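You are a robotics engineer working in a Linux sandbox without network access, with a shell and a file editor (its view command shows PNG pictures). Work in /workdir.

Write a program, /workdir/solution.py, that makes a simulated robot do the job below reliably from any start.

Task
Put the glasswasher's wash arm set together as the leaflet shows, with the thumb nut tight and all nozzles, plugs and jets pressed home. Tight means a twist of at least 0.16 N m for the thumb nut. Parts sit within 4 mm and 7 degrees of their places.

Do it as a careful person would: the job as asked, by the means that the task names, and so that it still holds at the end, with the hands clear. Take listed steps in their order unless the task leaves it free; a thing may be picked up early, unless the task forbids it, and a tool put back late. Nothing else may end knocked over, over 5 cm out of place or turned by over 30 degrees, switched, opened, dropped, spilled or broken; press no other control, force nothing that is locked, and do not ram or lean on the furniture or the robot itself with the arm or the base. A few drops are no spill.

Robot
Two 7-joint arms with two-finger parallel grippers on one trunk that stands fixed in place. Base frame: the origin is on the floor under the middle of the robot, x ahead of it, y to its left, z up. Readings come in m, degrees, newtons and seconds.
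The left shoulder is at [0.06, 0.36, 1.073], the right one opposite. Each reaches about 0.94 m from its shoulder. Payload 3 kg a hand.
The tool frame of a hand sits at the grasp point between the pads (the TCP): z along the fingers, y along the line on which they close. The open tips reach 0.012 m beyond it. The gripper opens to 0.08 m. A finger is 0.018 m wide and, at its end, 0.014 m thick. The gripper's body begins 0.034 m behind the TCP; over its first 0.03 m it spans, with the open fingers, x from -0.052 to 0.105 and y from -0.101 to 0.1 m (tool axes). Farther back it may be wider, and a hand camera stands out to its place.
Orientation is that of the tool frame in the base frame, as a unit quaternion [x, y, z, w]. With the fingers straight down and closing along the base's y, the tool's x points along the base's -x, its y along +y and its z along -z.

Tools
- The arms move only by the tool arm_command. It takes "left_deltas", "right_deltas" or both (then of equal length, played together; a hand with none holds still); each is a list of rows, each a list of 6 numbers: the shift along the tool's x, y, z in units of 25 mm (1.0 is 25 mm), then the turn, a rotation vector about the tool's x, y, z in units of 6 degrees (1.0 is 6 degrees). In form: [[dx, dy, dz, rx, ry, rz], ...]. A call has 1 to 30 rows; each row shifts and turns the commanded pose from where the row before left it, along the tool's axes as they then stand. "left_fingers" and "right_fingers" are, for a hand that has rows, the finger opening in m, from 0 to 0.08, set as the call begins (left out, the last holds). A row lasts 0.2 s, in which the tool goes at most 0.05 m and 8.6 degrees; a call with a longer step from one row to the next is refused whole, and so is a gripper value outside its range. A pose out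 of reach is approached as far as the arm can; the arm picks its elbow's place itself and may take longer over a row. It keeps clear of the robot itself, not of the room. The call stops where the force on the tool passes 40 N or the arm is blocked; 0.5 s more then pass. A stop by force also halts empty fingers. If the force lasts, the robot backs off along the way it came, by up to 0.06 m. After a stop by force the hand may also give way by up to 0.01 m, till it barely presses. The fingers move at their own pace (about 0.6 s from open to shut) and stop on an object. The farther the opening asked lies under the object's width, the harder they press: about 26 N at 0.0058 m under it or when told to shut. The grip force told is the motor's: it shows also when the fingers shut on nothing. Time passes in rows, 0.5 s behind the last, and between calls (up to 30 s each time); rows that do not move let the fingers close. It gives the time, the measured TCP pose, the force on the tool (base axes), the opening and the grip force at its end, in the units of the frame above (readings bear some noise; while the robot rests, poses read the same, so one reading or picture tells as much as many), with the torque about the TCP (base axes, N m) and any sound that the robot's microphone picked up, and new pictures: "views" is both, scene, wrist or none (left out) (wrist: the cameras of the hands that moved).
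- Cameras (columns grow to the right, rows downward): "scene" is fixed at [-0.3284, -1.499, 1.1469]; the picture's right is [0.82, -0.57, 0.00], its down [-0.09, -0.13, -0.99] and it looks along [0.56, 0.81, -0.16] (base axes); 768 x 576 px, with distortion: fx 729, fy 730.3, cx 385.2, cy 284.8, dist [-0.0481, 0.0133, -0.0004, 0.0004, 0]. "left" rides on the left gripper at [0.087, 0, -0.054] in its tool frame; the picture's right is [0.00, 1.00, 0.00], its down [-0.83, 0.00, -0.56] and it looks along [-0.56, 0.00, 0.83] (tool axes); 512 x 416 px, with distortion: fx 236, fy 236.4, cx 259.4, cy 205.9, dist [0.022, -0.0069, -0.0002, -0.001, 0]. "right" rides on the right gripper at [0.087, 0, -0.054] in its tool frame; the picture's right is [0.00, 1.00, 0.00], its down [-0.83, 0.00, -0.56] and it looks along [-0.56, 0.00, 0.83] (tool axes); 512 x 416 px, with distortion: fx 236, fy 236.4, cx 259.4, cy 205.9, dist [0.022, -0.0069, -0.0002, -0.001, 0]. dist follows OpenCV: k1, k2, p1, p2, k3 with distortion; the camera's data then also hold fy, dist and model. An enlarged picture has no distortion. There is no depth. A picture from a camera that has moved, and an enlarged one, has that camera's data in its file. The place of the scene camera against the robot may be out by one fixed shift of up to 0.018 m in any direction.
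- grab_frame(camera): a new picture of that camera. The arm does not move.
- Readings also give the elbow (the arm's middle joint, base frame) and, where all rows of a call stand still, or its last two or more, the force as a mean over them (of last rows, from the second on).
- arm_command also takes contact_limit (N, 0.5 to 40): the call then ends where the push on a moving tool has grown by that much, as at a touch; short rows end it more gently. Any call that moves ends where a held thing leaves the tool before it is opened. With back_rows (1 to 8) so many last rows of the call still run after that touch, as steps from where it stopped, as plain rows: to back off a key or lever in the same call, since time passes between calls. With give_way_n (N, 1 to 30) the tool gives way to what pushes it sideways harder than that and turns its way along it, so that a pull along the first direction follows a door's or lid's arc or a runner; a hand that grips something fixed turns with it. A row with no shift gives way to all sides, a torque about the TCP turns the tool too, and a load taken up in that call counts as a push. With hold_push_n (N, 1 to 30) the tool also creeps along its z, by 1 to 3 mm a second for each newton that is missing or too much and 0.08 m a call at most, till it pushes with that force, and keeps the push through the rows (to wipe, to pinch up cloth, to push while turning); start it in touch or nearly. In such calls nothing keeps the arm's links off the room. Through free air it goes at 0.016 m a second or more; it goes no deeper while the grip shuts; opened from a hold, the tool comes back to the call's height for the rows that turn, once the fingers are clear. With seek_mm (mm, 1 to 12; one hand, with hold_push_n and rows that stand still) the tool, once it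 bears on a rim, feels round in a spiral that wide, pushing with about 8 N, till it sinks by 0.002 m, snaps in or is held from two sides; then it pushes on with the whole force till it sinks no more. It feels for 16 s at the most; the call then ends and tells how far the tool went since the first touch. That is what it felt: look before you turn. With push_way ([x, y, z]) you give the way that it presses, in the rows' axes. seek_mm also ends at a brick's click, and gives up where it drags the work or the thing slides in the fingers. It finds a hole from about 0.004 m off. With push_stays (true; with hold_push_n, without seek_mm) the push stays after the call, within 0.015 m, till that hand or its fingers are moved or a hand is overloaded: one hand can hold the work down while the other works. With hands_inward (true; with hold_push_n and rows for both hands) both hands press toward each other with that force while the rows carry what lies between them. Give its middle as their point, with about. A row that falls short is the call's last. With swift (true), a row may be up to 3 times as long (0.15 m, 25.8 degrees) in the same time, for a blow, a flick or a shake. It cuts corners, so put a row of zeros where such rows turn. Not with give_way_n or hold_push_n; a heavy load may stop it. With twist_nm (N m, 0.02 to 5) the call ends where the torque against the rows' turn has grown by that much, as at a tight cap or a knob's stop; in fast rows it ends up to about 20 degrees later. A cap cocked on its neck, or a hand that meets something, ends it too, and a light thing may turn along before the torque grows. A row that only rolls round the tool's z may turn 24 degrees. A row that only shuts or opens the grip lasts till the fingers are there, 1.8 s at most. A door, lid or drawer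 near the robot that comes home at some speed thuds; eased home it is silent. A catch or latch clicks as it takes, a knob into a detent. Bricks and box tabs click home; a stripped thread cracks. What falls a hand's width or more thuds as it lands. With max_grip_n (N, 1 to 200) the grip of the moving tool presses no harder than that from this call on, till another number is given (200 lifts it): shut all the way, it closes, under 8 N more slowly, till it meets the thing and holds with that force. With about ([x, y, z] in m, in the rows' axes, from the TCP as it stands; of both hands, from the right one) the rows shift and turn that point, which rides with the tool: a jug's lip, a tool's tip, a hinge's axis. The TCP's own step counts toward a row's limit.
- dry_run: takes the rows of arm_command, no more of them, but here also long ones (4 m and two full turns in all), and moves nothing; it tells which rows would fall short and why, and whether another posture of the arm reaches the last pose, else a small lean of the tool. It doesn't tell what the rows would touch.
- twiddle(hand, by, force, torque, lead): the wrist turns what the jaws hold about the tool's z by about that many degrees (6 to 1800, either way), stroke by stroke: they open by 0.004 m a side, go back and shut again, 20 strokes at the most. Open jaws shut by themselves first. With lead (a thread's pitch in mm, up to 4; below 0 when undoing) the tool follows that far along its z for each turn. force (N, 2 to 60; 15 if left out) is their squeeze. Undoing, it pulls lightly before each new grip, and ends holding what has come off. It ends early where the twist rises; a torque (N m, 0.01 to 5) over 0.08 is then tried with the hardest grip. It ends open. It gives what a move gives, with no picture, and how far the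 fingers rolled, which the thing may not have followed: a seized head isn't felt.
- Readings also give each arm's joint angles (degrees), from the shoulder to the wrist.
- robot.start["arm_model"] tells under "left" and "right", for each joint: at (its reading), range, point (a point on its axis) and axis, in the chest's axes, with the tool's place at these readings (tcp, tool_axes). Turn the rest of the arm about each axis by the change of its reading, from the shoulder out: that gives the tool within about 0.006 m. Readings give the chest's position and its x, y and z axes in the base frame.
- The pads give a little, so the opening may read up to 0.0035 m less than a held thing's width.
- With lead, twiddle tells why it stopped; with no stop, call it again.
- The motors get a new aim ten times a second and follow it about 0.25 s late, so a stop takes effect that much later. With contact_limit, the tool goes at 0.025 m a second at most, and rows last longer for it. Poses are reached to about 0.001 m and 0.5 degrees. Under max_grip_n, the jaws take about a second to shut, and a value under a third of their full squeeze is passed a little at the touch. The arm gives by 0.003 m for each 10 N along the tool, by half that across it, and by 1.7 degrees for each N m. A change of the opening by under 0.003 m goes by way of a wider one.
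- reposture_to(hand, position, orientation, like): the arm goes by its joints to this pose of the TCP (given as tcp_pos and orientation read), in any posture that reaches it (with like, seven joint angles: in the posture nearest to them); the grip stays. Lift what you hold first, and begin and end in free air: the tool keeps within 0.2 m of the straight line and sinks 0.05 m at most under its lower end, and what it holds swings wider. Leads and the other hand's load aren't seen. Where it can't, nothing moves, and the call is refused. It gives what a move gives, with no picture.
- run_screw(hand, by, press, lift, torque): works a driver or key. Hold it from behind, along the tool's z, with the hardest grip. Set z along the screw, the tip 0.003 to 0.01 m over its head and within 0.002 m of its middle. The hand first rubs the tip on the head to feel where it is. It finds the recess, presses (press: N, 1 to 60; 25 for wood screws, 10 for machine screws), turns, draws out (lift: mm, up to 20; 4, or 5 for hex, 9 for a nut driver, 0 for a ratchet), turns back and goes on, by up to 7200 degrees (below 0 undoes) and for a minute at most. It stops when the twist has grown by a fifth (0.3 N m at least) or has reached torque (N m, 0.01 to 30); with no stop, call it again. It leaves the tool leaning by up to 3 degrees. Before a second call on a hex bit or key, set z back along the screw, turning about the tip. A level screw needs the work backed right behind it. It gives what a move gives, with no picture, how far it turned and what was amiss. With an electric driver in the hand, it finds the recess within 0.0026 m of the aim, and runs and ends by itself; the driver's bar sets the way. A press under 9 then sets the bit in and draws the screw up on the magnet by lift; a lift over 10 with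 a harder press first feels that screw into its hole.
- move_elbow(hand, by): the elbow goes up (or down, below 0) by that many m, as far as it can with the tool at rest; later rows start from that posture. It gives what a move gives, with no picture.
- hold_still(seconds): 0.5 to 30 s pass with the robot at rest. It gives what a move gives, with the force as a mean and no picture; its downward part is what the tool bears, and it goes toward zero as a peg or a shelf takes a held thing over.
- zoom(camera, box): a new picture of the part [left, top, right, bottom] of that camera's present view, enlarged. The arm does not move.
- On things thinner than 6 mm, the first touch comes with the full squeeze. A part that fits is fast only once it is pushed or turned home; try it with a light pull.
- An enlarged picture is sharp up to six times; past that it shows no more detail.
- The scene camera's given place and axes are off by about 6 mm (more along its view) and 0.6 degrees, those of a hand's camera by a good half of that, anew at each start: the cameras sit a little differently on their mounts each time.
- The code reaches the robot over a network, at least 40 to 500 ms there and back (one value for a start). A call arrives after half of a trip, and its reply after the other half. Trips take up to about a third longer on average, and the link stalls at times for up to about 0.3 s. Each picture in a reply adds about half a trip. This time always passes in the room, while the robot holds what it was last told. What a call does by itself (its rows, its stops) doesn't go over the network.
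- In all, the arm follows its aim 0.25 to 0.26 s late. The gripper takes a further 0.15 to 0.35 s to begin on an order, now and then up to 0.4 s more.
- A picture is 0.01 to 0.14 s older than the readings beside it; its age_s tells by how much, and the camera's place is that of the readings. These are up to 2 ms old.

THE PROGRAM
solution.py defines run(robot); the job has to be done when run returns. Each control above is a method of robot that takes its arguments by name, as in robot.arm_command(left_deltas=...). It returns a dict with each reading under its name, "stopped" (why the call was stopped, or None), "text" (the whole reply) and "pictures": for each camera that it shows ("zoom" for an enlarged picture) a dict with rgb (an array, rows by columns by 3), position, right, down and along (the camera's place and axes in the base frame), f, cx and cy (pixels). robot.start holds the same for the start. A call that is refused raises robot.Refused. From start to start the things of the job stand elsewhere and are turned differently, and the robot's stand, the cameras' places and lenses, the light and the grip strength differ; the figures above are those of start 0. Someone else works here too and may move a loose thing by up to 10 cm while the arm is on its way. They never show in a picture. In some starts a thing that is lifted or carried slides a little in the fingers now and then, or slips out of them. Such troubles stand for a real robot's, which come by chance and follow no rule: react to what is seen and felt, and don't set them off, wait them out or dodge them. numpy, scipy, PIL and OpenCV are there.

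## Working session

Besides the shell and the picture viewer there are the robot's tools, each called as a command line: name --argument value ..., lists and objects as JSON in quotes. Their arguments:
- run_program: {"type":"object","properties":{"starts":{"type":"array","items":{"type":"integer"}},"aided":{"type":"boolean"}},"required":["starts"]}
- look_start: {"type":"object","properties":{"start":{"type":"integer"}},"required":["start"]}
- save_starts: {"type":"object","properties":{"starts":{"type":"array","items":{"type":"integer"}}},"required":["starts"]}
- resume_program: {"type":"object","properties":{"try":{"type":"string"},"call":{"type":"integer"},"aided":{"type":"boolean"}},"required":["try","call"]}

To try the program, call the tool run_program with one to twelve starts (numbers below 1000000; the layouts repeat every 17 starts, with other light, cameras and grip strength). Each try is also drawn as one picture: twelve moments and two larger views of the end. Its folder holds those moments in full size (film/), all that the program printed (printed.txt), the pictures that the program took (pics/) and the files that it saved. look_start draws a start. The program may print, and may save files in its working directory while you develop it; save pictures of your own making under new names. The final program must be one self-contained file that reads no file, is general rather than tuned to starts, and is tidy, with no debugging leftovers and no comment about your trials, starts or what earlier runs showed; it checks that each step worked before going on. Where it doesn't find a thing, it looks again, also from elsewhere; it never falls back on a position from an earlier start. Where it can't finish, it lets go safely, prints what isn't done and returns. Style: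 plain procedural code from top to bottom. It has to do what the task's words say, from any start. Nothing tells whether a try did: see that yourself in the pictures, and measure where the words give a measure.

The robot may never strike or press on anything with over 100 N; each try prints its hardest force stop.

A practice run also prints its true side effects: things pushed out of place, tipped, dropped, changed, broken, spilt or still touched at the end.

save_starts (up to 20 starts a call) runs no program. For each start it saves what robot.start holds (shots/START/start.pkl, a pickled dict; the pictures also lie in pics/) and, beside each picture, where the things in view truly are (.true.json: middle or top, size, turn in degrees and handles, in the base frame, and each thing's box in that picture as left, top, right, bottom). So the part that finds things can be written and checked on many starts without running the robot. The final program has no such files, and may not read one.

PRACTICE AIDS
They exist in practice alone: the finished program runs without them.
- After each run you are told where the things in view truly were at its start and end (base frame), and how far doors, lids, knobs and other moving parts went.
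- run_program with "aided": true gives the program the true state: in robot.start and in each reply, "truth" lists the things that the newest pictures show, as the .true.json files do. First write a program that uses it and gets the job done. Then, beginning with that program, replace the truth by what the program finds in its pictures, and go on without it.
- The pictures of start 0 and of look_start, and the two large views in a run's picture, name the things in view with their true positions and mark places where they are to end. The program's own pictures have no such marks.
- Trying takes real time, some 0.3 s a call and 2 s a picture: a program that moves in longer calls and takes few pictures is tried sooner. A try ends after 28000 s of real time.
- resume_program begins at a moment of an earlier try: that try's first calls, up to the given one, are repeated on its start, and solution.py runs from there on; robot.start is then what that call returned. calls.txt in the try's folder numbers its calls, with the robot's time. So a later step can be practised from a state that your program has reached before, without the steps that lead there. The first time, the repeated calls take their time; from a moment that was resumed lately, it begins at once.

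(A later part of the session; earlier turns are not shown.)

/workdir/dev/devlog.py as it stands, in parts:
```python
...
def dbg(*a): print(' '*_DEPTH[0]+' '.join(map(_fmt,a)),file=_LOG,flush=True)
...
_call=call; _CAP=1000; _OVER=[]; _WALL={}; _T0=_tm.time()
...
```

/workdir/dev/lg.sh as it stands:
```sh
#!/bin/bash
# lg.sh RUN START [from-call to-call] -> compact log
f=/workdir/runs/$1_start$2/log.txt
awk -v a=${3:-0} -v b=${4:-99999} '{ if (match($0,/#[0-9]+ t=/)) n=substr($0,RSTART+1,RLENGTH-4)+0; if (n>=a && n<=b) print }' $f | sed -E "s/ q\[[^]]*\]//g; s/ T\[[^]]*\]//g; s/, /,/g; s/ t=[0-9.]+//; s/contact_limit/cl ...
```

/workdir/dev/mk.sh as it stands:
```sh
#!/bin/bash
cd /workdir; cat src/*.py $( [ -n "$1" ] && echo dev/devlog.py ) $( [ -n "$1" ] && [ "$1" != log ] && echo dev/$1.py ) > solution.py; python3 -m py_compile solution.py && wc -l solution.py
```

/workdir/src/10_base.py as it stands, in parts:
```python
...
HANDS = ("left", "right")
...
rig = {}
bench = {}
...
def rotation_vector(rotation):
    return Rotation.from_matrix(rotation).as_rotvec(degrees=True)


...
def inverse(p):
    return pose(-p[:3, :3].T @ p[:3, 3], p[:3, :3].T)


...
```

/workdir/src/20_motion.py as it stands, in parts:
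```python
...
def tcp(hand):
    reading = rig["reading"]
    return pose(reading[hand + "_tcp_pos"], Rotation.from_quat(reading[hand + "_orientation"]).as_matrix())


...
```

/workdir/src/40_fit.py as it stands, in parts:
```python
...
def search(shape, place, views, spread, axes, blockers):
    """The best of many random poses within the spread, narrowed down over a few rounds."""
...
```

```bash
cd /workdir; dev/lg.sh 011 6 583 602 | grep '#' | cut -c1-200; cd dev; python3 rec.py 011 6 146,147,149,150 2 1.4 plain
```

```text
  #583  n=2 | r p[631.9,-48.4,838.6] F[0.0,0.4,0.1] w20.8 
  #584  n=2 | r p[635.3,-47.9,834.8] F[-0.1,0.1,0.7] w20.8 
  #585  n=2 | r p[636.7,-47.2,831.8] F[0.1,-0.3,0.4] w20.8 
  #586  n=2 | r p[636.4,-47.5,827.6] F[0.0,0.3,-0.4] w20.8 
  #588  n=2 | r p[638.0,-46.7,826.8] F[-0.3,-0.1,-0.5] w20.8 
  #589  n=14 cl=3 | r p[637.4,-46.5,816.3] F[-0.3,-0.5,1.4] w21.1 TOUCH9
  #590  n=9 hold_push_n=4  | r p[637.0,-46.3,815.2] F[0.3,-0.3,2.4] w21.1 
  #592  n=6 | r p[636.7,-46.8,841.1] F[1.1,1.5,-0.3] w21.1 
  #594  n=2 | r p[632.9,-50.4,836.7] F[0.5,0.7,-0.1] w21.1 
  #595  n=2 | r p[632.0,-51.4,833.8] F[-0.7,0.0,-0.6] w21.1 
  #596  n=2 | r p[632.2,-51.4,830.5] F[-0.4,-0.2,-0.1] w21.1 
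  #597  n=2 | r p[632.5,-51.2,825.2] F[0.4,0.0,-0.4] w21.1 
  #599  n=2 | r p[632.1,-49.2,824.5] F[0.0,0.4,-0.9] w21.1 
  #600  n=14 cl=3 | r p[631.8,-49.9,816.8] F[-0.3,-0.3,2.0] w20.8 TOUCH9
  #601  n=9 hold_push_n=4  | r p[632.4,-49.2,815.6] F[0.6,0.3,3.1] w20.8 
```

View /workdir/pics/s.png

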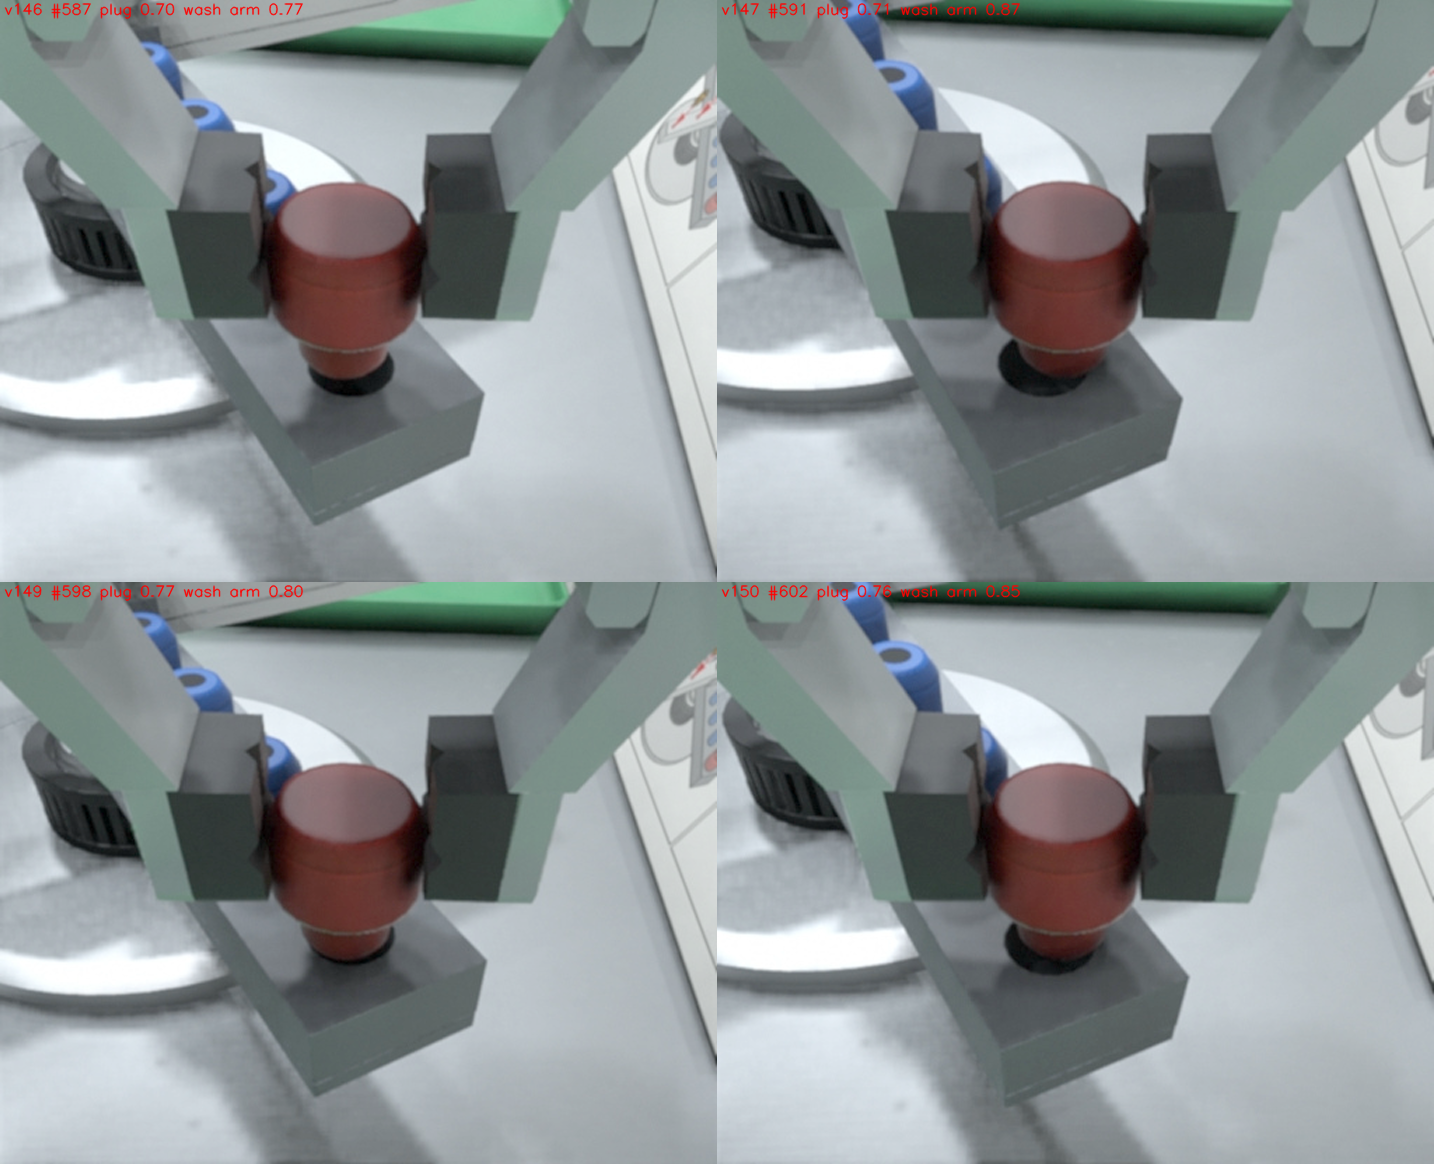

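```bash
cd /workdir; cat dev/pegs2.py; cat > dev/pegs3.py <<'E'
import re,sys,numpy as np
run=sys.argv[1]; rows=[]
num=lambda s:np.array([float(x) for x in s.split(',')])
for s in sys.argv[2:]:
    k=0; P=None
    for l in open(f'/workdir/runs/{run}_start{s}/log.txt'):
        t=l.strip()
        if t.startswith('> take'): kind=re.search(r'<(\w+)',t)[1]; zz=float(re.search(r'z\[[^,]*, [^,]*, ([^]]*)\]',t)[1])
        if t.startswith('> insert'): k=0
        m=re.match(r'#(\d+).*\| . p\[([^]]*)\]',t)
        if m:
            P=num(m[2])
            if 'contact_limit=3' in t and k%2==1: land=P
        if t.startswith('> peg_over_hole'): hx=num(re.findall(r'\[([^]]*)\]',t)[1])[0]
        if t.startswith('< peg_over_hole'):
            k+=1; f=num(re.findall(r'\[([^]]*)\]',t)[2])*1000; yaw=np.radians(float(re.search(r'\]y([-\d.]+)',t)[1]))
            if k%2: f0,P0,y0=f,P,yaw
            else:
                d=land-P0; e=f0[:2]+[d[0]*np.cos(y0)+d[1]*np.sin(y0),-d[0]*np.sin(y0)+d[1]*np.cos(y0)]
                sg=np.sign(hx); ok=f[2]<-2 and np.hypot(*f[:2])<2
                rows.append((ok,kind,zz,abs(hx)*1000,e*sg,f*[sg,sg,1],np.degrees(yaw-y0),s))
for r in sorted(rows,key=lambda r:r[4][0]):
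    if r[2]<-.95: print('OK ' if r[0] else '-- ',r[7],r[1][:3],int(r[3]),'land out,tan',np.round(r[4],1),'after',np.round(r[5],1),'spin mm %.1f'%(np.radians(r[6])*r[3]))
E
python3 dev/pegs3.py 011 1 6 8
```

```text
import re,sys,numpy as np,cv2
run=sys.argv[1]; D=[]
num=lambda s:np.array([float(x) for x in s.split(',')])
for s in sys.argv[2:]:
    on=False;P=[]
    for l in open(f'/workdir/runs/{run}_start{s}/log.txt'):
        t=l.strip()
        m=re.match(r'#(\d+).*?\| [lr] p\[([^]]*)\]',t)
        if m: P.append(num(m[2])); n=m[1]
        if t.startswith('> take'): kind=re.search(r'<(\w+)',t)[1]; cz=float(re.search(r'z\[[^,]*, [^,]*, ([^]]*)\]',t)[1])
        if t.startswith('> insert'): k=0
        if t.startswith('> peg_over_hole'): hole=num(re.findall(r'\[([^]]*)\]',t)[1])
        if t.startswith('< peg_over_hole'):
            k+=1; a=re.findall(r'\[([^]]*)\]',t); foot=num(a[2])*1000; yaw=np.radians(float(re.search(r'\]y([-\d.]+)',t)[1])); eye=num(a[3])
            if k%2: f0,p0,y0,i0=foot,P[-1],yaw,len(P)
            else:
                c,sn=np.cos(y0),np.sin(y0); Rm=np.array([[c,sn],[-sn,c]]); sg=np.sign(hole[0])
                o1=(f0[:2]+Rm@(P[i0]-p0)[:2])*sg; o2=(f0[:2]+Rm@(P[i0+1]-p0)[:2])*sg
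                ok=foot[2]<-2 and np.hypot(*foot[:2])<2.1
                D.append((kind,cz,abs(hole[0])*1000,o1,o2,ok,s,n,foot[:2]*sg,np.degrees(np.arctan2(eye[1]*sg,eye[0]*sg)),np.degrees(yaw-y0)))
im=np.full((420,1260,3),255,'u1')
for j,kind in enumerate(('nozzle','plug','jet')):
    c=np.array([210+420*j,210])
    for r in (1,2,3): cv2.circle(im,c,60*r,(200,200,200))
    cv2.putText(im,kind,c+[-200,-190],0,.6,(0,0,0))
    for d in D:
        if d[0]==kind:
            col=(0,150,0) if d[5] else (0,0,255); a,b=[(c+o*60).astype(int) for o in d[3:5]]
            cv2.line(im,a,b,col); cv2.circle(im,b,5,col,-1 if d[1]<-.95 else 1); cv2.putText(im,d[6],b+6,0,.35,col)
cv2.imwrite('/workdir/pics/s.png',im)
--  6 plu 130 land out,tan [-3.5 -1.5] after [-3.6 -1.7 -0.1] spin mm 0.0
--  6 plu 130 land out,tan [-2.7 -0.5] after [-3.  -0.9 -0.9] spin mm 1.4
--  1 jet 58 land out,tan [-2.7 -0.9] after [-3.  -1.3  0.1] spin mm 0.7
OK  1 noz 98 land out,tan [-2.   0.9] after [ 1.6  0.3 -3.3] spin mm 0.3
--  8 noz 69 land out,tan [-2.  -1.2] after [-1.9 -0.8 -0.5] spin mm -0.5
--  1 jet 108 land out,tan [-1.8 -0.8] after [-0.6  1.2  0.4] spin mm -2.3
--  1 jet 58 land out,tan [-1.8 -0.6] after [-2.5 -0.9  0.2] spin mm 0.5
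--  8 plu 130 land out,tan [-1.7 -0.5] after [-3.   0.  -0.5] spin mm -0.7
--  1 jet 108 land out,tan [-1.4 -1.1] after [-1.6  3.7  1.1] spin mm -5.3
OK  8 plu 130 land out,tan [-0.9  0.2] after [-1.9 -0.  -4.6] spin mm -0.5
OK  6 jet 58 land out,tan [-0.8  0.5] after [ 0.5  0.3 -2.4] spin mm 0.9
--  6 plu 130 land out,tan [-0.7  1. ] after [-1.5  2.5 -1. ] spin mm -1.6
--  6 plu 130 land out,tan [-0.4 -1.3] after [-1.1  2.9 -1. ] spin mm -3.4
OK  6 noz 40 land out,tan [-0.4  0.6] after [-1.2 -0.  -4.3] spin mm 0.3
OK  8 jet 58 land out,tan [-0.3  1.5] after [-0.5  0.3 -2.2] spin mm 0.8
OK  6 jet 108 land out,tan [-0.3  0.6] after [-0.8  0.2 -3.4] spin mm 0.2
OK  6 noz 98 land out,tan [-0.2 -0.7] after [-0.3 -0.5 -4.9] spin mm 0.0
OK  1 noz 69 land out,tan [-0.2  1. ] after [-0.8  0.2 -4.9] spin mm 0.1
OK  6 plu 130 land out,tan [-0.2 -1.2] after [-0.8 -0.1 -5.8] spin mm -2.0
OK  8 jet 58 land out,tan [-0.1 -0.3] after [-0.7 -0.1 -3.7] spin mm -0.3
--  6 plu 130 land out,tan [-0.1 -1. ] after [ 0.5  3.4 -1.3] spin mm -4.3
OK  6 noz 69 land out,tan [-0.1  1.4] after [ 0.6  0.1 -4.7] spin mm 1.8
OK  1 jet 108 land out,tan [-0.   0.5] after [-0.5 -0.1 -3.2] spin mm 0.6
OK  8 plu 130 land out,tan [0.  0.4] after [ 0.6 -0.2 -4.7] spin mm 2.0
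OK  6 plu 130 land out,tan [0.  2.3] after [ 0.7 -0.1 -3.8] spin mm 2.0
--  1 plu 130 land out,tan [ 0.1 -1.2] after [-0.9  3.2  0. ] spin mm -4.1
OK  6 noz 98 land out,tan [0.1 2.2] after [ 0.4 -0.  -5. ] spin mm 1.7
OK  8 noz 40 land out,tan [0.2 0.3] after [-0.8 -0.3 -4.7] spin mm -0.6
--  6 plu 130 land out,tan [0.2 0.1] after [-1.2  4.3 -0.9] spin mm -5.0
OK  1 noz 69 land out,tan [ 0.3 -1.8] after [ 0.8 -0.4 -2.8] spin mm -1.4
OK  8 noz 40 land out,tan [0.3 0.1] after [ 0.6  0.1 -5.1] spin mm -0.1
OK  8 noz 69 land out,tan [0.3 0.3] after [ 0.3  0.1 -5.2] spin mm 1.6
OK  8 noz 69 land out,tan [ 0.3 -1.4] after [ 0.4 -0.1 -4.7] spin mm -0.7
OK  1 noz 40 land out,tan [0.4 0.2] after [-0.2  0.2 -4.3] spin mm -0.3
OK  1 jet 58 land out,tan [0.5 1.1] after [ 0.9 -0.  -3.6] spin mm 0.5
OK  8 noz 98 land out,tan [0.5 0.3] after [-0.1  0.1 -4.7] spin mm 0.5
OK  6 jet 58 land out,tan [ 0.5 -0.6] after [ 1.3 -0.3 -3.8] spin mm 0.0
OK  1 jet 58 land out,tan [ 0.6 -0.8] after [-0.3 -0.8 -3.1] spin mm 0.0
--  6 plu 130 land out,tan [ 0.6 -1.1] after [-0.7  0.3 -0.5] spin mm -3.2
OK  6 noz 69 land out,tan [ 0.6 -1.2] after [-0.2 -0.2 -4.9] spin mm -1.1
--  6 plu 130 land out,tan [ 0.6 -1.7] after [-0.5  4.6 -5.4] spin mm -4.8
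--  8 noz 98 land out,tan [1.  0.8] after [-0.1 -4.  -0.9] spin mm 4.8
--  1 plu 130 land out,tan [ 1.  -0.2] after [ 0.5 -2.2 -0.3] spin mm 2.5
--  6 noz 98 land out,tan [ 1. -1.] after [ 0.4  1.4 -1.2] spin mm -1.9
--  6 plu 130 land out,tan [ 1.  -1.2] after [ 0.6  3.4 -2.1] spin mm -5.2
--  1 noz 98 land out,tan [ 1.2 -0. ] after [ 0.7  2.6 -0.3] spin mm -2.2
--  6 noz 69 land out,tan [ 1.2 -2.4] after [ 1.1 -1.3 -1. ] spin mm -0.5
OK  6 noz 40 land out,tan [ 1.3 -1.4] after [-0.7  0.6 -8. ] spin mm -0.8
OK  1 noz 98 land out,tan [ 1.4 -0.5] after [ 0.  -0.1 -4.3] spin mm -0.3
--  1 plu 130 land out,tan [ 1.5 -2. ] after [ 0.5 -6.1 -0.1] spin mm 5.0
--  6 plu 130 land out,tan [ 1.5 -0.8] after [ 0.9  3.  -0.3] spin mm -3.2
OK  1 noz 40 land out,tan [ 1.5 -0.5] after [ 0.2 -0.2 -3.8] spin mm 0.4
--  6 jet 108 land out,tan [ 1.5 -0.4] after [-0.1  4.7 -1.2] spin mm -5.1
--  6 noz 40 land out,tan [ 1.5 -1.6] after [ 2.4 -1.3 -0.4] spin mm 0.7
OK  1 plu 130 land out,tan [ 2.2 -0.7] after [ 0.5  0.1 -3.6] spin mm 0.2
--  6 plu 130 land out,tan [2.6 0.1] after [ 1.5 -1.3 -1.4] spin mm 1.4
--  6 plu 130 land out,tan [ 2.9 -2.1] after [ 2.8 -1.2 -0.7] spin mm -0.5
--  6 plu 130 land out,tan [ 3.  -1.8] after [ 1.6 -1.  -0.8] spin mm -0.7
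--  6 plu 130 land out,tan [ 3.5 -3. ] after [ 2.6 -2.4 -1.5] spin mm 0.7
```

```bash
cd /workdir; cat > dev/e12.py <<'E'
def run(robot):
    rig.update(robot=robot, reading=robot.start, correction={}, lens={}, mount={}, white={}, snaps=0, failed={hand: [] for hand in HANDS})
    bench.update(things=[], surveys=0)
    _call("hold_still", seconds=0.5)
    hand='right'
    def do(tag,rows,**o):
        a=tcp(hand); r=_call('arm_command',right_deltas=rows,**o); d=inverse(a)@tcp(hand)
        t=np.sum(rows,axis=0)*[25,25,25,6,6,6]
        dbg(tag,'asked',np.round(t,2).tolist(),'got',np.round(np.r_[d[:3,3]*1000,rotation_vector(d[:3,:3])],2).tolist(),'base',(tcp(hand)-a)[:3,3]*1000)
    do('yaw',[[0,0,0,0,0,1.25]]*6)
    for v in (.06,.06,-.06,-.06,.14,.14):
        do('x',[[v/25,0,0,0,0,0]]*30)
    for v in (.004,.004,.004,.004,.04,.04,.07,.07):
        do('r',[[0,0,0,0,0,v/6]]*30)
E
dev/mk.sh e12
```

```text
2247 solution.py
```

run_program --starts '[0]' --aided true

```text
start 0: the program ran to its end; ended at 100 s after 16 calls; force stops 0; side effects: none; picture: runs/014_start0/film.png
truly, at the start (base frame, m): spindle hub middle [0.661, -0.055, 0.787], turned 34.0 degrees; intake strainer middle [0.855, 0.247, 0.75], turned 2.0 degrees; bearing ring middle [0.626, 0.432, 0.744], turned -178.0 degrees; bearing ring middle [0.474, 0.189, 0.744], turned 14.0 degrees; wash arm middle [0.571, 0.384, 0.767], turned -100.0 degrees; rinse arm middle [0.522, -0.036, 0.747], turned -89.0 degrees; thumb nut middle [0.754, 0.288, 0.758], turned 165.0 degrees; wash nozzle middle [0.6, -0.196, 0.752], turned -45.0 degrees; wash nozzle middle [0.548, -0.371, 0.756], turned 87.0 degrees; wash nozzle middle [0.565, -0.405, 0.756], turned -89.0 degrees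; wash nozzle middle [0.875, -0.356, 0.752], turned 99.0 degrees; wash nozzle middle [0.511, -0.428, 0.756], turned -43.0 degrees; wash nozzle middle [0.718, -0.371, 0.756], turned -43.0 degrees; flushing plug middle [0.693, -0.206, 0.751], turned -31.0 degrees; flushing plug middle [0.499, -0.188, 0.751], turned -36.0 degrees; rinse jet middle [0.727, -0.435, 0.755], turned 135.0 degrees
truly, at the end (base frame, m): spindle hub middle [0.661, -0.055, 0.787], turned 34.0 degrees; intake strainer middle [0.855, 0.247, 0.75], turned 2.0 degrees; bearing ring middle [0.626, 0.432, 0.744], turned -178.0 degrees; bearing ring middle [0.474, 0.189, 0.744], turned 14.0 degrees; wash arm middle [0.571, 0.384, 0.767], turned -100.0 degrees; rinse arm middle [0.522, -0.036, 0.747], turned -89.0 degrees; thumb nut middle [0.754, 0.288, 0.758], turned 165.0 degrees; wash nozzle middle [0.6, -0.196, 0.752], turned -45.0 degrees; wash nozzle middle [0.548, -0.371, 0.756], turned 87.0 degrees; wash nozzle middle [0.565, -0.405, 0.756], turned -89.0 degrees; wash nozzle middle [0.875, -0.356, 0.752], turned 99.0 degrees; wash nozzle middle [0.511, -0.428, 0.756], turned -43.0 degrees; wash nozzle middle [0.718, -0.371, 0.756], turned -43.0 degrees; flushing plug middle [0.693, -0.206, 0.751], turned -31.0 degrees; flushing plug middle [0.499, -0.188, 0.751], turned -36.0 degrees; rinse jet middle [0.727, -0.435, 0.755], turned 135.0 degrees
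```

```bash
cd /workdir; cat runs/014_start0/log.txt | cut -c1-200; grep -n TROUBLE runs/011_start5/log.txt runs/011_start13/log.txt runs/011_start3/log.txt runs/011_start14/log.txt| cut -c1-170
```

```text
yaw asked (0.0, 0.0, 0.0, 0.0, 0.0, 45.0) got (0.0, -0.1, 0.4, 0.0, 0.0, 45.13) base [0.0, -0.1, -0.4]
x asked (1.8, 0.0, 0.0, 0.0, 0.0, 0.0) got (2.83, -0.29, -0.3, 0.0, 0.0, -0.21) base [-2.2, 1.8, 0.3]
x asked (1.8, 0.0, 0.0, 0.0, 0.0, 0.0) got (3.39, 0.57, -0.1, 0.0, 0.0, 0.0) base [-2.0, 2.8, 0.1]
x asked (-1.8, 0.0, 0.0, 0.0, 0.0, 0.0) got (-3.89, 0.21, -0.1, 0.0, 0.0, 0.0) base [2.9, -2.6, 0.1]
x asked (-1.8, 0.0, 0.0, 0.0, 0.0, 0.0) got (-3.18, -0.22, 0.0, 0.0, 0.0, 0.0) base [2.1, -2.4, 0.0]
x asked (4.2, 0.0, 0.0, 0.0, 0.0, 0.0) got (3.11, 0.15, 0.1, 0.0, 0.0, 0.0) base [-2.1, 2.3, -0.1]
x asked (4.2, 0.0, 0.0, 0.0, 0.0, 0.0) got (4.24, -0.28, -0.2, 0.0, 0.0, 0.0) base [-3.2, 2.8, 0.2]
r asked (0.0, 0.0, 0.0, 0.0, 0.0, 0.12) got (0.0, 0.0, 0.0, 0.0, 0.0, 0.0) base [0.0, 0.0, 0.0]
r asked (0.0, 0.0, 0.0, 0.0, 0.0, 0.12) got (0.0, 0.0, 0.0, 0.0, 0.0, 0.0) base [0.0, 0.0, 0.0]
r asked (0.0, 0.0, 0.0, 0.0, 0.0, 0.12) got (0.0, 0.0, -0.1, 0.0, 0.0, 0.0) base [0.0, 0.0, 0.1]
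r asked (0.0, 0.0, 0.0, 0.0, 0.0, 0.12) got (0.0, 0.0, 0.1, 0.0, 0.0, 0.0) base [0.0, 0.0, -0.1]
r asked (0.0, 0.0, 0.0, 0.0, 0.0, 1.2) got (-0.71, 0.28, 0.9, 0.11, -0.04, 0.98) base [0.7, -0.3, -0.9]
r asked (0.0, 0.0, 0.0, 0.0, 0.0, 1.2) got (-0.07, -0.21, -1.1, -0.1, 0.05, 1.49) base [-0.1, -0.2, 1.1]
r asked (0.0, 0.0, 0.0, 0.0, 0.0, 2.1) got (1.07, 0.31, 1.1, 0.0, 0.0, 2.0) base [-0.5, 1.0, -1.1]
r asked (0.0, 0.0, 0.0, 0.0, 0.0, 2.1) got (-1.4, 0.25, -0.9, 0.0, 0.0, 2.05) base [1.1, -0.9, 0.9]
runs/011_start5/log.txt:118:  !! TROUBLE slide_on the ring caught on the spindle
runs/011_start5/log.txt:215:  !! TROUBLE slide_on the left hand was stopped on its way (out of reach)
runs/011_start5/log.txt:276:  !! TROUBLE slide_on the left hand was stopped on its way (out of reach)
runs/011_start5/log.txt:338:  !! TROUBLE slide_on the left hand was stopped on its way (out of reach)
runs/011_start5/log.txt:400:  !! TROUBLE slide_on the left hand was stopped on its way (out of reach)
runs/011_start5/log.txt:487: !! TROUBLE add_part no loose wash arm is to be seen
runs/011_start5/log.txt:571: !! TROUBLE add_part no loose wash arm is to be seen
runs/011_start5/log.txt:638:   !! TROUBLE examine the wash arm is not where it was
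runs/011_start13/log.txt:173: !! TROUBLE add_part the rinse arm cannot be gripped where it is
runs/011_start13/log.txt:211: !! TROUBLE add_part the rinse arm cannot be gripped where it is
runs/011_start13/log.txt:248: !! TROUBLE add_part the rinse arm cannot be gripped where it is
runs/011_start13/log.txt:285: !! TROUBLE add_part the rinse arm cannot be gripped where it is
runs/011_start13/log.txt:322: !! TROUBLE add_part the rinse arm cannot be gripped where it is
runs/011_start13/log.txt:359: !! TROUBLE add_part the rinse arm cannot be gripped where it is
runs/011_start13/log.txt:396: !! TROUBLE add_part the rinse arm cannot be gripped where it is
runs/011_start3/log.txt:100:  !! TROUBLE take the fingers did not get hold of the ring
runs/011_start3/log.txt:188:   !! TROUBLE examine the ring is not where it was
runs/011_start3/log.txt:229:   !! TROUBLE examine the ring is not where it was
runs/011_start3/log.txt:333:  !! TROUBLE slide_on the hub is not where it was
runs/011_start3/log.txt:749: !! TROUBLE add_part the ring could not be brought to its place
runs/011_start3/log.txt:848:   !! TROUBLE examine the ring is not where it was
runs/011_start3/log.txt:915:   !! TROUBLE examine the ring is not where it was
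runs/011_start14/log.txt:66:  !! TROUBLE take the fingers did not get hold of the strainer
runs/011_start14/log.txt:108:   !! TROUBLE examine the strainer is not where it was
runs/011_start14/log.txt:150:   !! TROUBLE examine the strainer is not where it was
runs/011_start14/log.txt:192:   !! TROUBLE examine the strainer is not where it was
runs/011_start14/log.txt:234:   !! TROUBLE examine the strainer is not where it was
runs/011_start14/log.txt:276:   !! TROUBLE examine the strainer is not where it was
runs/011_start14/log.txt:318:   !! TROUBLE examine the strainer is not where it was
```

```bash
cd /workdir; sed -n '400,445p;470,490p;600,640p' runs/011_start5/log.txt | grep -v -E 'DRY' | sed -E 's/T\[[^]]*\]//; s/q\[[^]]*\]//' | cut -c1-170 | grep -v -E '^ *<(nozzle|jet|plug|nut)' | head -90; cat dev/off.py; cat dev/tr.py
```

```text
  !! TROUBLE slide_on the left hand was stopped on its way (out of reach)
> withdraw
 #287 t=542.4  n=6 contact_limit=12 | l p[563.1, -75.2, 907.0] F[-0.4, -0.4, -1.4]  w31.7 g32.8   left hand out of reach, approached as far as the arm can: row 3 (row 3: 
 #288 t=544.0  n=2 fingers=0.0427 | l p[563.1, -75.3, 906.9] F[0.0, -0.1, -0.9]  w42.9 g0.0  
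 #289 t=546.1  n=7 | l p[563.9, -73.9, 966.7] F[-0.2, 0.0, 0.1]  w42.9 g0.1  
> survey
 #290 t=549.4  n=12 | l p[531.4, 304.6, 1152.3] F[0.9, 0.3, 0.1]  w42.9 g0.0  
 #291 t=552.0  n=8 | r p[528.2, -304.3, 1155.4] F[-0.6, -0.1, -0.2]  w67.1 g0.1  
 #296 t=557.0  n=8 | l p[511.8, 52.4, 1152.0] F[0.3, -0.6, -0.3]  w42.9 g0.0  
 #301 t=561.7  n=8 | l p[530.1, 304.3, 1150.6] F[-0.3, 0.4, 0.3]  w42.9 g0.1  
 #306 t=566.5  n=8 | r p[503.6, -49.6, 1155.9] F[0.4, -0.5, -1.0]  w67.1 g0.0  
 #311 t=571.4  n=8 | r p[530.9, -304.5, 1151.4] F[-0.2, 1.1, -0.3]  w67.1 g0.0  
 < recognise None 20.0s
    <hub [556.6, -67.8, 740.4]> [0.0, 0.0, 1.0] 
    <rinse arm [685.0, 240.8, 753.1]> [-0.0285, -0.0419, 0.9987] 
    <ring [430.9, 248.3, 744.4]> [0.0, -0.0, 1.0] 
    <strainer [556.6, -67.8, 752.4]> [0.0, 0.0, 1.0] on
    <ring [556.6, -67.8, 774.4]> [0.0, 0.0, 1.0] on
 #312 t=593.1  n=4 | l p[515.8, 212.2, 1150.2] F[-0.2, -0.1, 0.6]  w42.9 g0.1  
 #313 t=595.5  n=4 | r p[517.4, -396.0, 1150.7] F[-0.3, 0.4, 0.4]  w67.1 g0.0  
 #318 t=600.2  n=8 | l p[495.8, -41.3, 1152.4] F[0.6, -0.4, -0.2]  w42.9 g0.0  
 #323 t=605.0  n=8 | l p[515.3, 212.1, 1150.3] F[0.4, 0.0, 0.3]  w42.9 g0.0  
 #328 t=610.4  n=8 | r p[494.4, -143.4, 1153.5] F[-1.1, 0.1, -0.2]  w67.1 g0.1  
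 #333 t=615.7  n=8 | r p[515.3, -397.1, 1150.4] F[0.7, -1.0, -0.8]  w67.1 g0.1  
 < recognise None 16.1s
    <hub [556.6, -67.8, 740.4]> [0.0, 0.0, 1.0] 
    <rinse arm [685.0, 240.8, 753.1]> [-0.0285, -0.0419, 0.9987] 
    <ring [430.9, 248.3, 744.4]> [0.0, -0.0, 1.0] 
    <strainer [556.6, -67.8, 752.4]> [0.0, 0.0, 1.0] on
    <ring [556.6, -67.8, 774.4]> [0.0, 0.0, 1.0] on
> add_part wash arm 1
 > measure_hub
  #356 t=673.4  n=10 | l p[333.0, 468.9, 1069.2] F[0.0, 0.5, 0.4]  w42.9 g0.0  
  #357 t=676.5  n=11 | r p[555.8, -69.5, 909.8] F[0.5, 0.4, 0.2]  w67.1 g0.1  
  #359 t=682.4  n=23 | r p[556.9, -69.2, 908.1] F[-0.5, -0.5, 0.3]  w67.1 g0.1  
  fit measure_hub hub v[78, 79] s=0.49 d[-0.2, 0.2, 0.0] r[-0.0, -0.0, -0.0] err[1.4, -1.6, 0.4]
 !! TROUBLE add_part no loose wash arm is to be seen
> withdraw
> survey
 #361 t=688.0  n=18 | r p[495.5, -329.9, 1153.3] F[-0.8, 0.0, -0.4]  w67.1 g0.1  
 #455 t=883.2  n=4 | r p[587.2, -368.4, 1153.0] F[0.3, 0.3, 0.5]  w67.1 g0.1  
 #460 t=888.1  n=8 | l p[570.2, -15.0, 1150.7] F[-0.3, 1.2, 0.3]  w42.9 g0.0  
 #465 t=893.0  n=8 | l p[588.4, 238.7, 1151.1] F[0.3, -0.5, 0.1]  w42.9 g0.0  
 #470 t=897.8  n=8 | r p[569.0, -115.1, 1151.1] F[-0.5, -0.6, -0.1]  w67.1 g0.1  
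 #475 t=902.4  n=8 | r p[589.5, -368.6, 1153.2] F[-0.4, 0.4, 0.1]  w67.1 g0.0  
 < recognise None 14.0s
    <hub [556.6, -67.9, 740.4]> [0.0, 0.0, 1.0] 
    <rinse arm [685.0, 240.8, 753.1]> [-0.0285, -0.0419, 0.9987] 
    <ring [430.9, 248.3, 744.4]> [0.0, -0.0, 1.0] 
    <strainer [556.6, -67.9, 752.4]> [0.0, 0.0, 1.0] on
    <ring [556.6, -67.9, 774.4]> [0.0, 0.0, 1.0] on
    <wash arm [845.1, 558.8, 753.6]> [-0.0002, 0.8041, 0.5945] 
> add_part wash arm 1
 > measure_hub
  #476 t=919.1  n=10 | l p[329.1, 472.3, 1069.9] F[-0.5, -0.1, -0.7]  w42.9 g0.0  
  #477 t=922.1  n=11 | r p[556.7, -69.5, 907.4] F[0.3, -0.8, -1.0]  w67.1 g0.0  
  #479 t=928.0  n=23 | r p[556.5, -68.0, 908.9] F[-0.6, 0.0, -0.8]  w67.1 g0.0  
  fit measure_hub hub v[102, 103] s=0.43 d[-1.3, 3.7, -0.0] r[0.0, 0.0, 0.0] err[0.3, 1.8, 0.4]
 < best_spin ((inf, None, None), 0) 0.0s
 < best_spin ((0.7358, left, P[785.0, 569.2, 769.2]z[0.0, 0.0, -1.0]y180.0), 0) 0.1s
 > take left <wash arm [845.1, 558.8, 753.6]> P[785.0, 569.2, 769.2]z[0.0, 0.0, -1.0]y180.0
  #481 t=933.4  n=18 | r p[331.0, -469.8, 1069.8] F[0.7, -0.2, 0.6]  w67.1 g0.1  
  #482 t=937.2  n=15 fingers=0.0484 | l p[783.9, 567.9, 822.4] F[-0.4, -0.3, -0.7]  w48.0 g0.0  
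  > examine <wash arm [845.1, 558.8, 753.6]> (v104)
   fit examine wash arm v[104] s=0.23 d[-0.2, 7.1, -0.5] r[-5.2, -0.4, 0.2] err?
   !! TROUBLE examine the wash arm is not where it was
> withdraw
 #484 t=940.9  n=6 contact_limit=12 | l p[784.7, 570.1, 872.6] F[0.2, -0.4, -0.5]  w48.0 g0.1  
import pickle,glob,sys,os,time
for _f in sorted(glob.glob('/workdir/src/*.py')): exec(compile(open(_f).read(),_f,'exec'))
np.set_printoptions(suppress=True,linewidth=200,precision=3)
def dbg(*a): print(*[np.round(x,4).tolist() if isinstance(x,np.ndarray) else round(float(x),4) if isinstance(x,(float,np.floating)) else x for x in a])
def keep(*a,**k): pass
def load(d): return pickle.load(open(glob.glob(f'/workdir/runs/{d}')[0]+'/log.pkl','rb'))
def draw(view,items,gamma=0.7,scale=1,blockers=(),text=None):
    im=(255*(view['rgb']/255.)**gamma).astype('u1')
    im=cv2.resize(im,None,fx=scale,fy=scale,interpolation=cv2.INTER_CUBIC if scale>1 else cv2.INTER_AREA)
    for n,(shape,place) in enumerate(items):
        pts,_=visible_edges(shape,place,view,blockers)
        for u in (project(view,pts)+.5)*scale-.5: cv2.circle(im,tuple((u*16).astype(int)),14,[(255,0,255),(255,255,0),(0,255,255)][n%3],-1,cv2.LINE_AA,4)
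    im=im[::-1,::-1].copy()
    if text: cv2.putText(im,text,(4,14),0,0.5,(255,0,0),1,cv2.LINE_AA)
    return im
def show(ims,cols=3,name='s'):
    ims=list(ims); H=max(i.shape[0] for i in ims); W=max(i.shape[1] for i in ims)
    ims=[np.pad(i,((0,H-i.shape[0]),(0,W-i.shape[1]),(0,0))) for i in ims]
    while len(ims)%cols: ims.append(np.zeros_like(ims[0]))
    cv2.imwrite(f'/workdir/pics/{name}.png',np.vstack([np.hstack(ims[i:i+cols]) for i in range(0,len(ims),cols)])[...,::-1])
from rec import *
# tr.py RUN START name from to : truth changes
R=Rec(sys.argv[1],sys.argv[2]); last=None
for i,v in R.views.items():
    if int(sys.argv[4])<=v['n']<=int(sys.argv[5]) and v['truth']:
        t=[(x['centre'],x['tilt']) for x in v['truth'] if sys.argv[3] in x['name'] and (len(sys.argv)<7 or x['centre'][2]>float(sys.argv[6]))]
        if t!=last: print(f"v{i}#{v['n']}",str(t).replace('0.','.').replace(' ',''),end='; ')
        last=t
print()
```

```bash
cd /workdir; grep -h -c '^ *> take' runs/01[01]_start*/log.txt | tr '\n' ' '; echo; grep -n -B4 'slipped' runs/01[01]_start*/log.txt | sed -E 's/T\[[^]]*\]//; s/q\[[^]]*\]//; s/runs.//; s/.log.txt//' | cut -c1-210; grep -h -i -o -E 'heard: [a-z ,]*' runs/01[01]_start*/log.txt | sort | uniq -c; grep -n -i -E 'left the|thud' runs/01[01]_start*/log.txt | sed -E 's/T\[[^]]*\]//; s/q\[[^]]*\]//; s/runs.//; s/.log.txt//'| cut -c1-260
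```

```text
20 4 40 4 7 16 8 25 25 
010_start0-362-   fit examine rinse arm v[58, 59] s=0.56 d[0.4, 2.8, -0.4] r[-0.1, 11.2, -0.2] err?
010_start0-363-  < examine True 0.3s
010_start0-364-  #271 t=583.2  n=1 fingers=0.0 | r p[429.2, -501.7, 752.5] F[0.6, -0.1, 0.7]  w0.2 g20.2  
010_start0-365-  #272 t=584.5  n=2 | r p[429.2, -501.7, 752.5] F[-0.2, 0.6, -0.6]  w0.2 g19.9  
010_start0:366:  !! TROUBLE take the rinse arm has slipped out of the fingers
--
011_start6-168-  < examine True 0.3s
011_start6-169-  #118 t=179.1  n=1 fingers=0.0 | l p[718.2, 364.9, 769.4] F[-0.3, 1.0, -0.5]  w21.8 g23.0  
011_start6-170-  fit take rinse arm v[34] s=0.87 d[0.0, -0.0, 0.0] r[0.5, 0.1, -0.1] err[-0.4, -0.3, 1.2]
011_start6-171-  #120 t=180.8  n=4 | l p[718.7, 365.6, 803.8] F[0.2, 0.2, 0.7]  w0.0 g18.1  
011_start6:172:  !! TROUBLE take the rinse arm has slipped out of the fingers
     45 heard: snap
010_start6:163:  #122 t=209.7  n=4 | r p[563.3, 56.8, 861.6] F[-1.2, 0.8, 0.1]  w0.0 g16.2  stopped in row 4 (right hand): the held thing left the tool; the commanded pose is now the measured one stopped in row 4 (right hand): the held thing left the tool; the
011_start6:174: #121 t=181.7  n=6 contact_limit=12 | l p[718.5, 365.8, 804.1] F[0.0, 0.3, 0.2]  w0.0 g18.3  stopped in row 1 (left hand): the held thing left the tool; the commanded pose is now the measured one stopped in row 1 (left hand): the held thing left
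```

```bash
cd /workdir; sed -n 155,175p runs/010_start6/log.txt | sed -E 's/T\[[^]]*\]//; s/q\[[^]]*\]//' | cut -c1-200;  grep -h -E '^ *#.* w0\.[0-9] ' runs/011_start*/log.txt | grep -v fingers=0.0 | wc -l; for f in runs/01[01]_start*/printed.txt; do echo $f; sort $f | uniq -c | cut -c1-150; done
```

```text
  #115 t=200.6  n=2 | r p[561.4, 58.9, 862.3] F[0.3, 0.8, 0.4]  w27.4 g22.8  
  #116 t=201.6  n=2 | r p[561.5, 59.2, 858.0] F[0.5, -0.2, -0.4]  w27.4 g23.2  
  fit see_in_hand ring v[27] s=0.92 d[0.0, 0.0, 0.0] r[0.0, -0.0, 0.0] err[-0.9, -1.2, 0.2]
  fit over_spindle hub v[27] s=0.87 d[-1.8, -0.8, -0.0] r[0.0, -0.0, -0.0] err[-0.7, -0.6, 0.4]
  #118 t=203.1  n=2 | r p[562.5, 58.8, 858.0] F[1.1, 0.3, -0.1]  w27.4 g22.9  
  #119 t=205.6  n=15 contact_limit=5 | r p[562.7, 59.4, 831.4] F[-0.5, -0.5, -1.8]  w27.4 g22.3  stopped in row 9 (right hand): the force on the tool changed by as much as was asked; the commanded pos
  #120 t=206.9  n=8 contact_limit=8 | r p[562.9, 59.5, 830.4] F[0.2, -0.4, -0.6]  w27.4 g23.0  stopped in row 3 (right hand): the force on the tool changed by as much as was asked; the commanded pose 
  #121 t=208.1  n=8 contact_limit=8 | r p[562.7, 59.4, 830.0] F[0.8, 2.2, 0.4]  w27.4 g22.3  stopped in row 3 (right hand): the force on the tool changed by as much as was asked; the commanded pose no
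  #122 t=209.7  n=4 | r p[563.3, 56.8, 861.6] F[-1.2, 0.8, 0.1]  w0.0 g16.2  stopped in row 4 (right hand): the held thing left the tool; the commanded pose is now the measured one stopped in row 4 (r
  !! TROUBLE slide_on the ring caught on the spindle
> survey
 #123 t=211.9  n=8 | l p[570.5, 391.1, 1149.9] F[-0.2, -0.1, 0.2]  w67.5 g0.0  
 #124 t=215.0  n=12 | r p[570.2, -216.0, 1153.8] F[-0.4, 0.0, 0.3]  w0.0 g16.5  
 #129 t=218.5  n=8 | l p[553.9, 139.6, 1147.1] F[0.6, -0.3, -0.4]  w67.5 g0.1  
 #134 t=222.0  n=8 | l p[570.5, 392.1, 1149.0] F[0.4, -0.3, 0.0]  w67.5 g0.1  
 #139 t=225.7  n=8 | r p[550.1, 39.1, 1153.2] F[0.6, -1.0, 0.4]  w0.0 g16.7  
 #144 t=229.2  n=8 | r p[573.1, -212.0, 1151.4] F[0.2, -0.6, 0.1]  w0.0 g17.0  
 < recognise None 26.4s
    <hub [565.1, 64.3, 740.4]> [-0.0, 0.0, 1.0] 
    <strainer [565.1, 64.3, 752.4]> [-0.0, 0.0, 1.0] on
    <wash arm [474.5, 329.4, 752.2]> [0.0812, 0.0097, 0.9967] 
23
runs/010_start0/printed.txt
      1   corners = cv2.convexHull(np.round(project(view, body) * 16).astype(np.int32))
      1   ret = um.true_divide(
      1   return np.argwhere(mask).mean(axis=0)[::-1]
      1 
numpy/_core/_methods.py:136: RuntimeWarning: in
      1 The ring may not be seated.
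      1 The wash arm set is together.
      1 Trouble: the hub is not where it was.
      7 Trouble: the jet did not go into its hole.
      1 Trouble: the ring caught on the spindle.
      1 Trouble: the rinse arm has slipped out of the fingers.
      1 Trouble: the wash arm caught on the spindle.
      1 solution.py:812: RuntimeWarning: invalid value encountered in cast
      1 solution.py:828: RuntimeWarning: Mean of empty slice.
runs/010_start6/printed.txt
      1   corners = cv2.convexHull(np.round(project(view, body) * 16).astype(np.int32))
      1   ret = um.true_divide(
      1   return np.argwhere(mask).mean(axis=0)[::-1]
      1 
numpy/_core/_methods.py:136: RuntimeWarning: in
      1 Not done: too many attempts have failed.
      1 Trouble: the hub is not where it was.
      2 Trouble: the ring caught on the spindle.
      5 Trouble: the wash arm caught on the spindle.
      1 solution.py:812: RuntimeWarning: invalid value encountered in cast
      1 solution.py:828: RuntimeWarning: Mean of empty slice.
runs/011_start1/printed.txt
      2 Trouble: the fingers did not get hold of the plug.
      3 Trouble: the plug is not where it was.
      2 Trouble: the strainer is not on the spindle.
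      1 Trouble: the strainer is not where it was.
      1 dev cap reached
runs/011_start13/printed.txt
      1 Stopped: too many attempts have failed. Not fitted: 1 x rinse arm, 6 x nozzle, 2 x plug, 4 x jet, 1 x nut, 1 x ring.
      7 Trouble: the rinse arm cannot be gripped where it is.
runs/011_start14/printed.txt
      1 Stopped: too many attempts have failed. Not fitted: 1 x wash arm, 1 x rinse arm, 1 x strainer, 6 x nozzle, 2 x plug, 4 x jet, 1 x nut, 2 x rin
      1 Trouble: the fingers did not get hold of the strainer.
      6 Trouble: the strainer is not where it was.
runs/011_start3/printed.txt
      1 Stopped: too many attempts have failed. Not fitted: 1 x wash arm, 1 x rinse arm, 6 x nozzle, 2 x plug, 4 x jet, 1 x nut, 2 x ring.
      1 Trouble: the fingers did not get hold of the ring.
      1 Trouble: the hub is not where it was.
      1 Trouble: the ring could not be brought to its place.
      4 Trouble: the ring is not where it was.
runs/011_start5/printed.txt
      1 Stopped: too many attempts have failed. Not fitted: 1 x wash arm, 1 x rinse arm, 6 x nozzle, 2 x plug, 4 x jet, 1 x nut, 1 x ring.
      2 Trouble: no loose wash arm is to be seen.
      4 Trouble: the left hand was stopped on its way (out of reach).
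      1 Trouble: the ring caught on the spindle.
      1 Trouble: the wash arm is not where it was.
runs/011_start6/printed.txt
      1 The wash arm set is together.
      1 Trouble: the jet did not go into its hole.
      2 Trouble: the plug did not go into its hole.
      1 Trouble: the rinse arm has slipped out of the fingers.
      1 dev cap reached
runs/011_start8/printed.txt
      1 Trouble: the hub is not where it was.
      1 Trouble: the jet did not go into its hole.
      3 Trouble: the jet is not where it was.
      1 Trouble: the rinse arm is not where it was.
      1 dev cap reached
```

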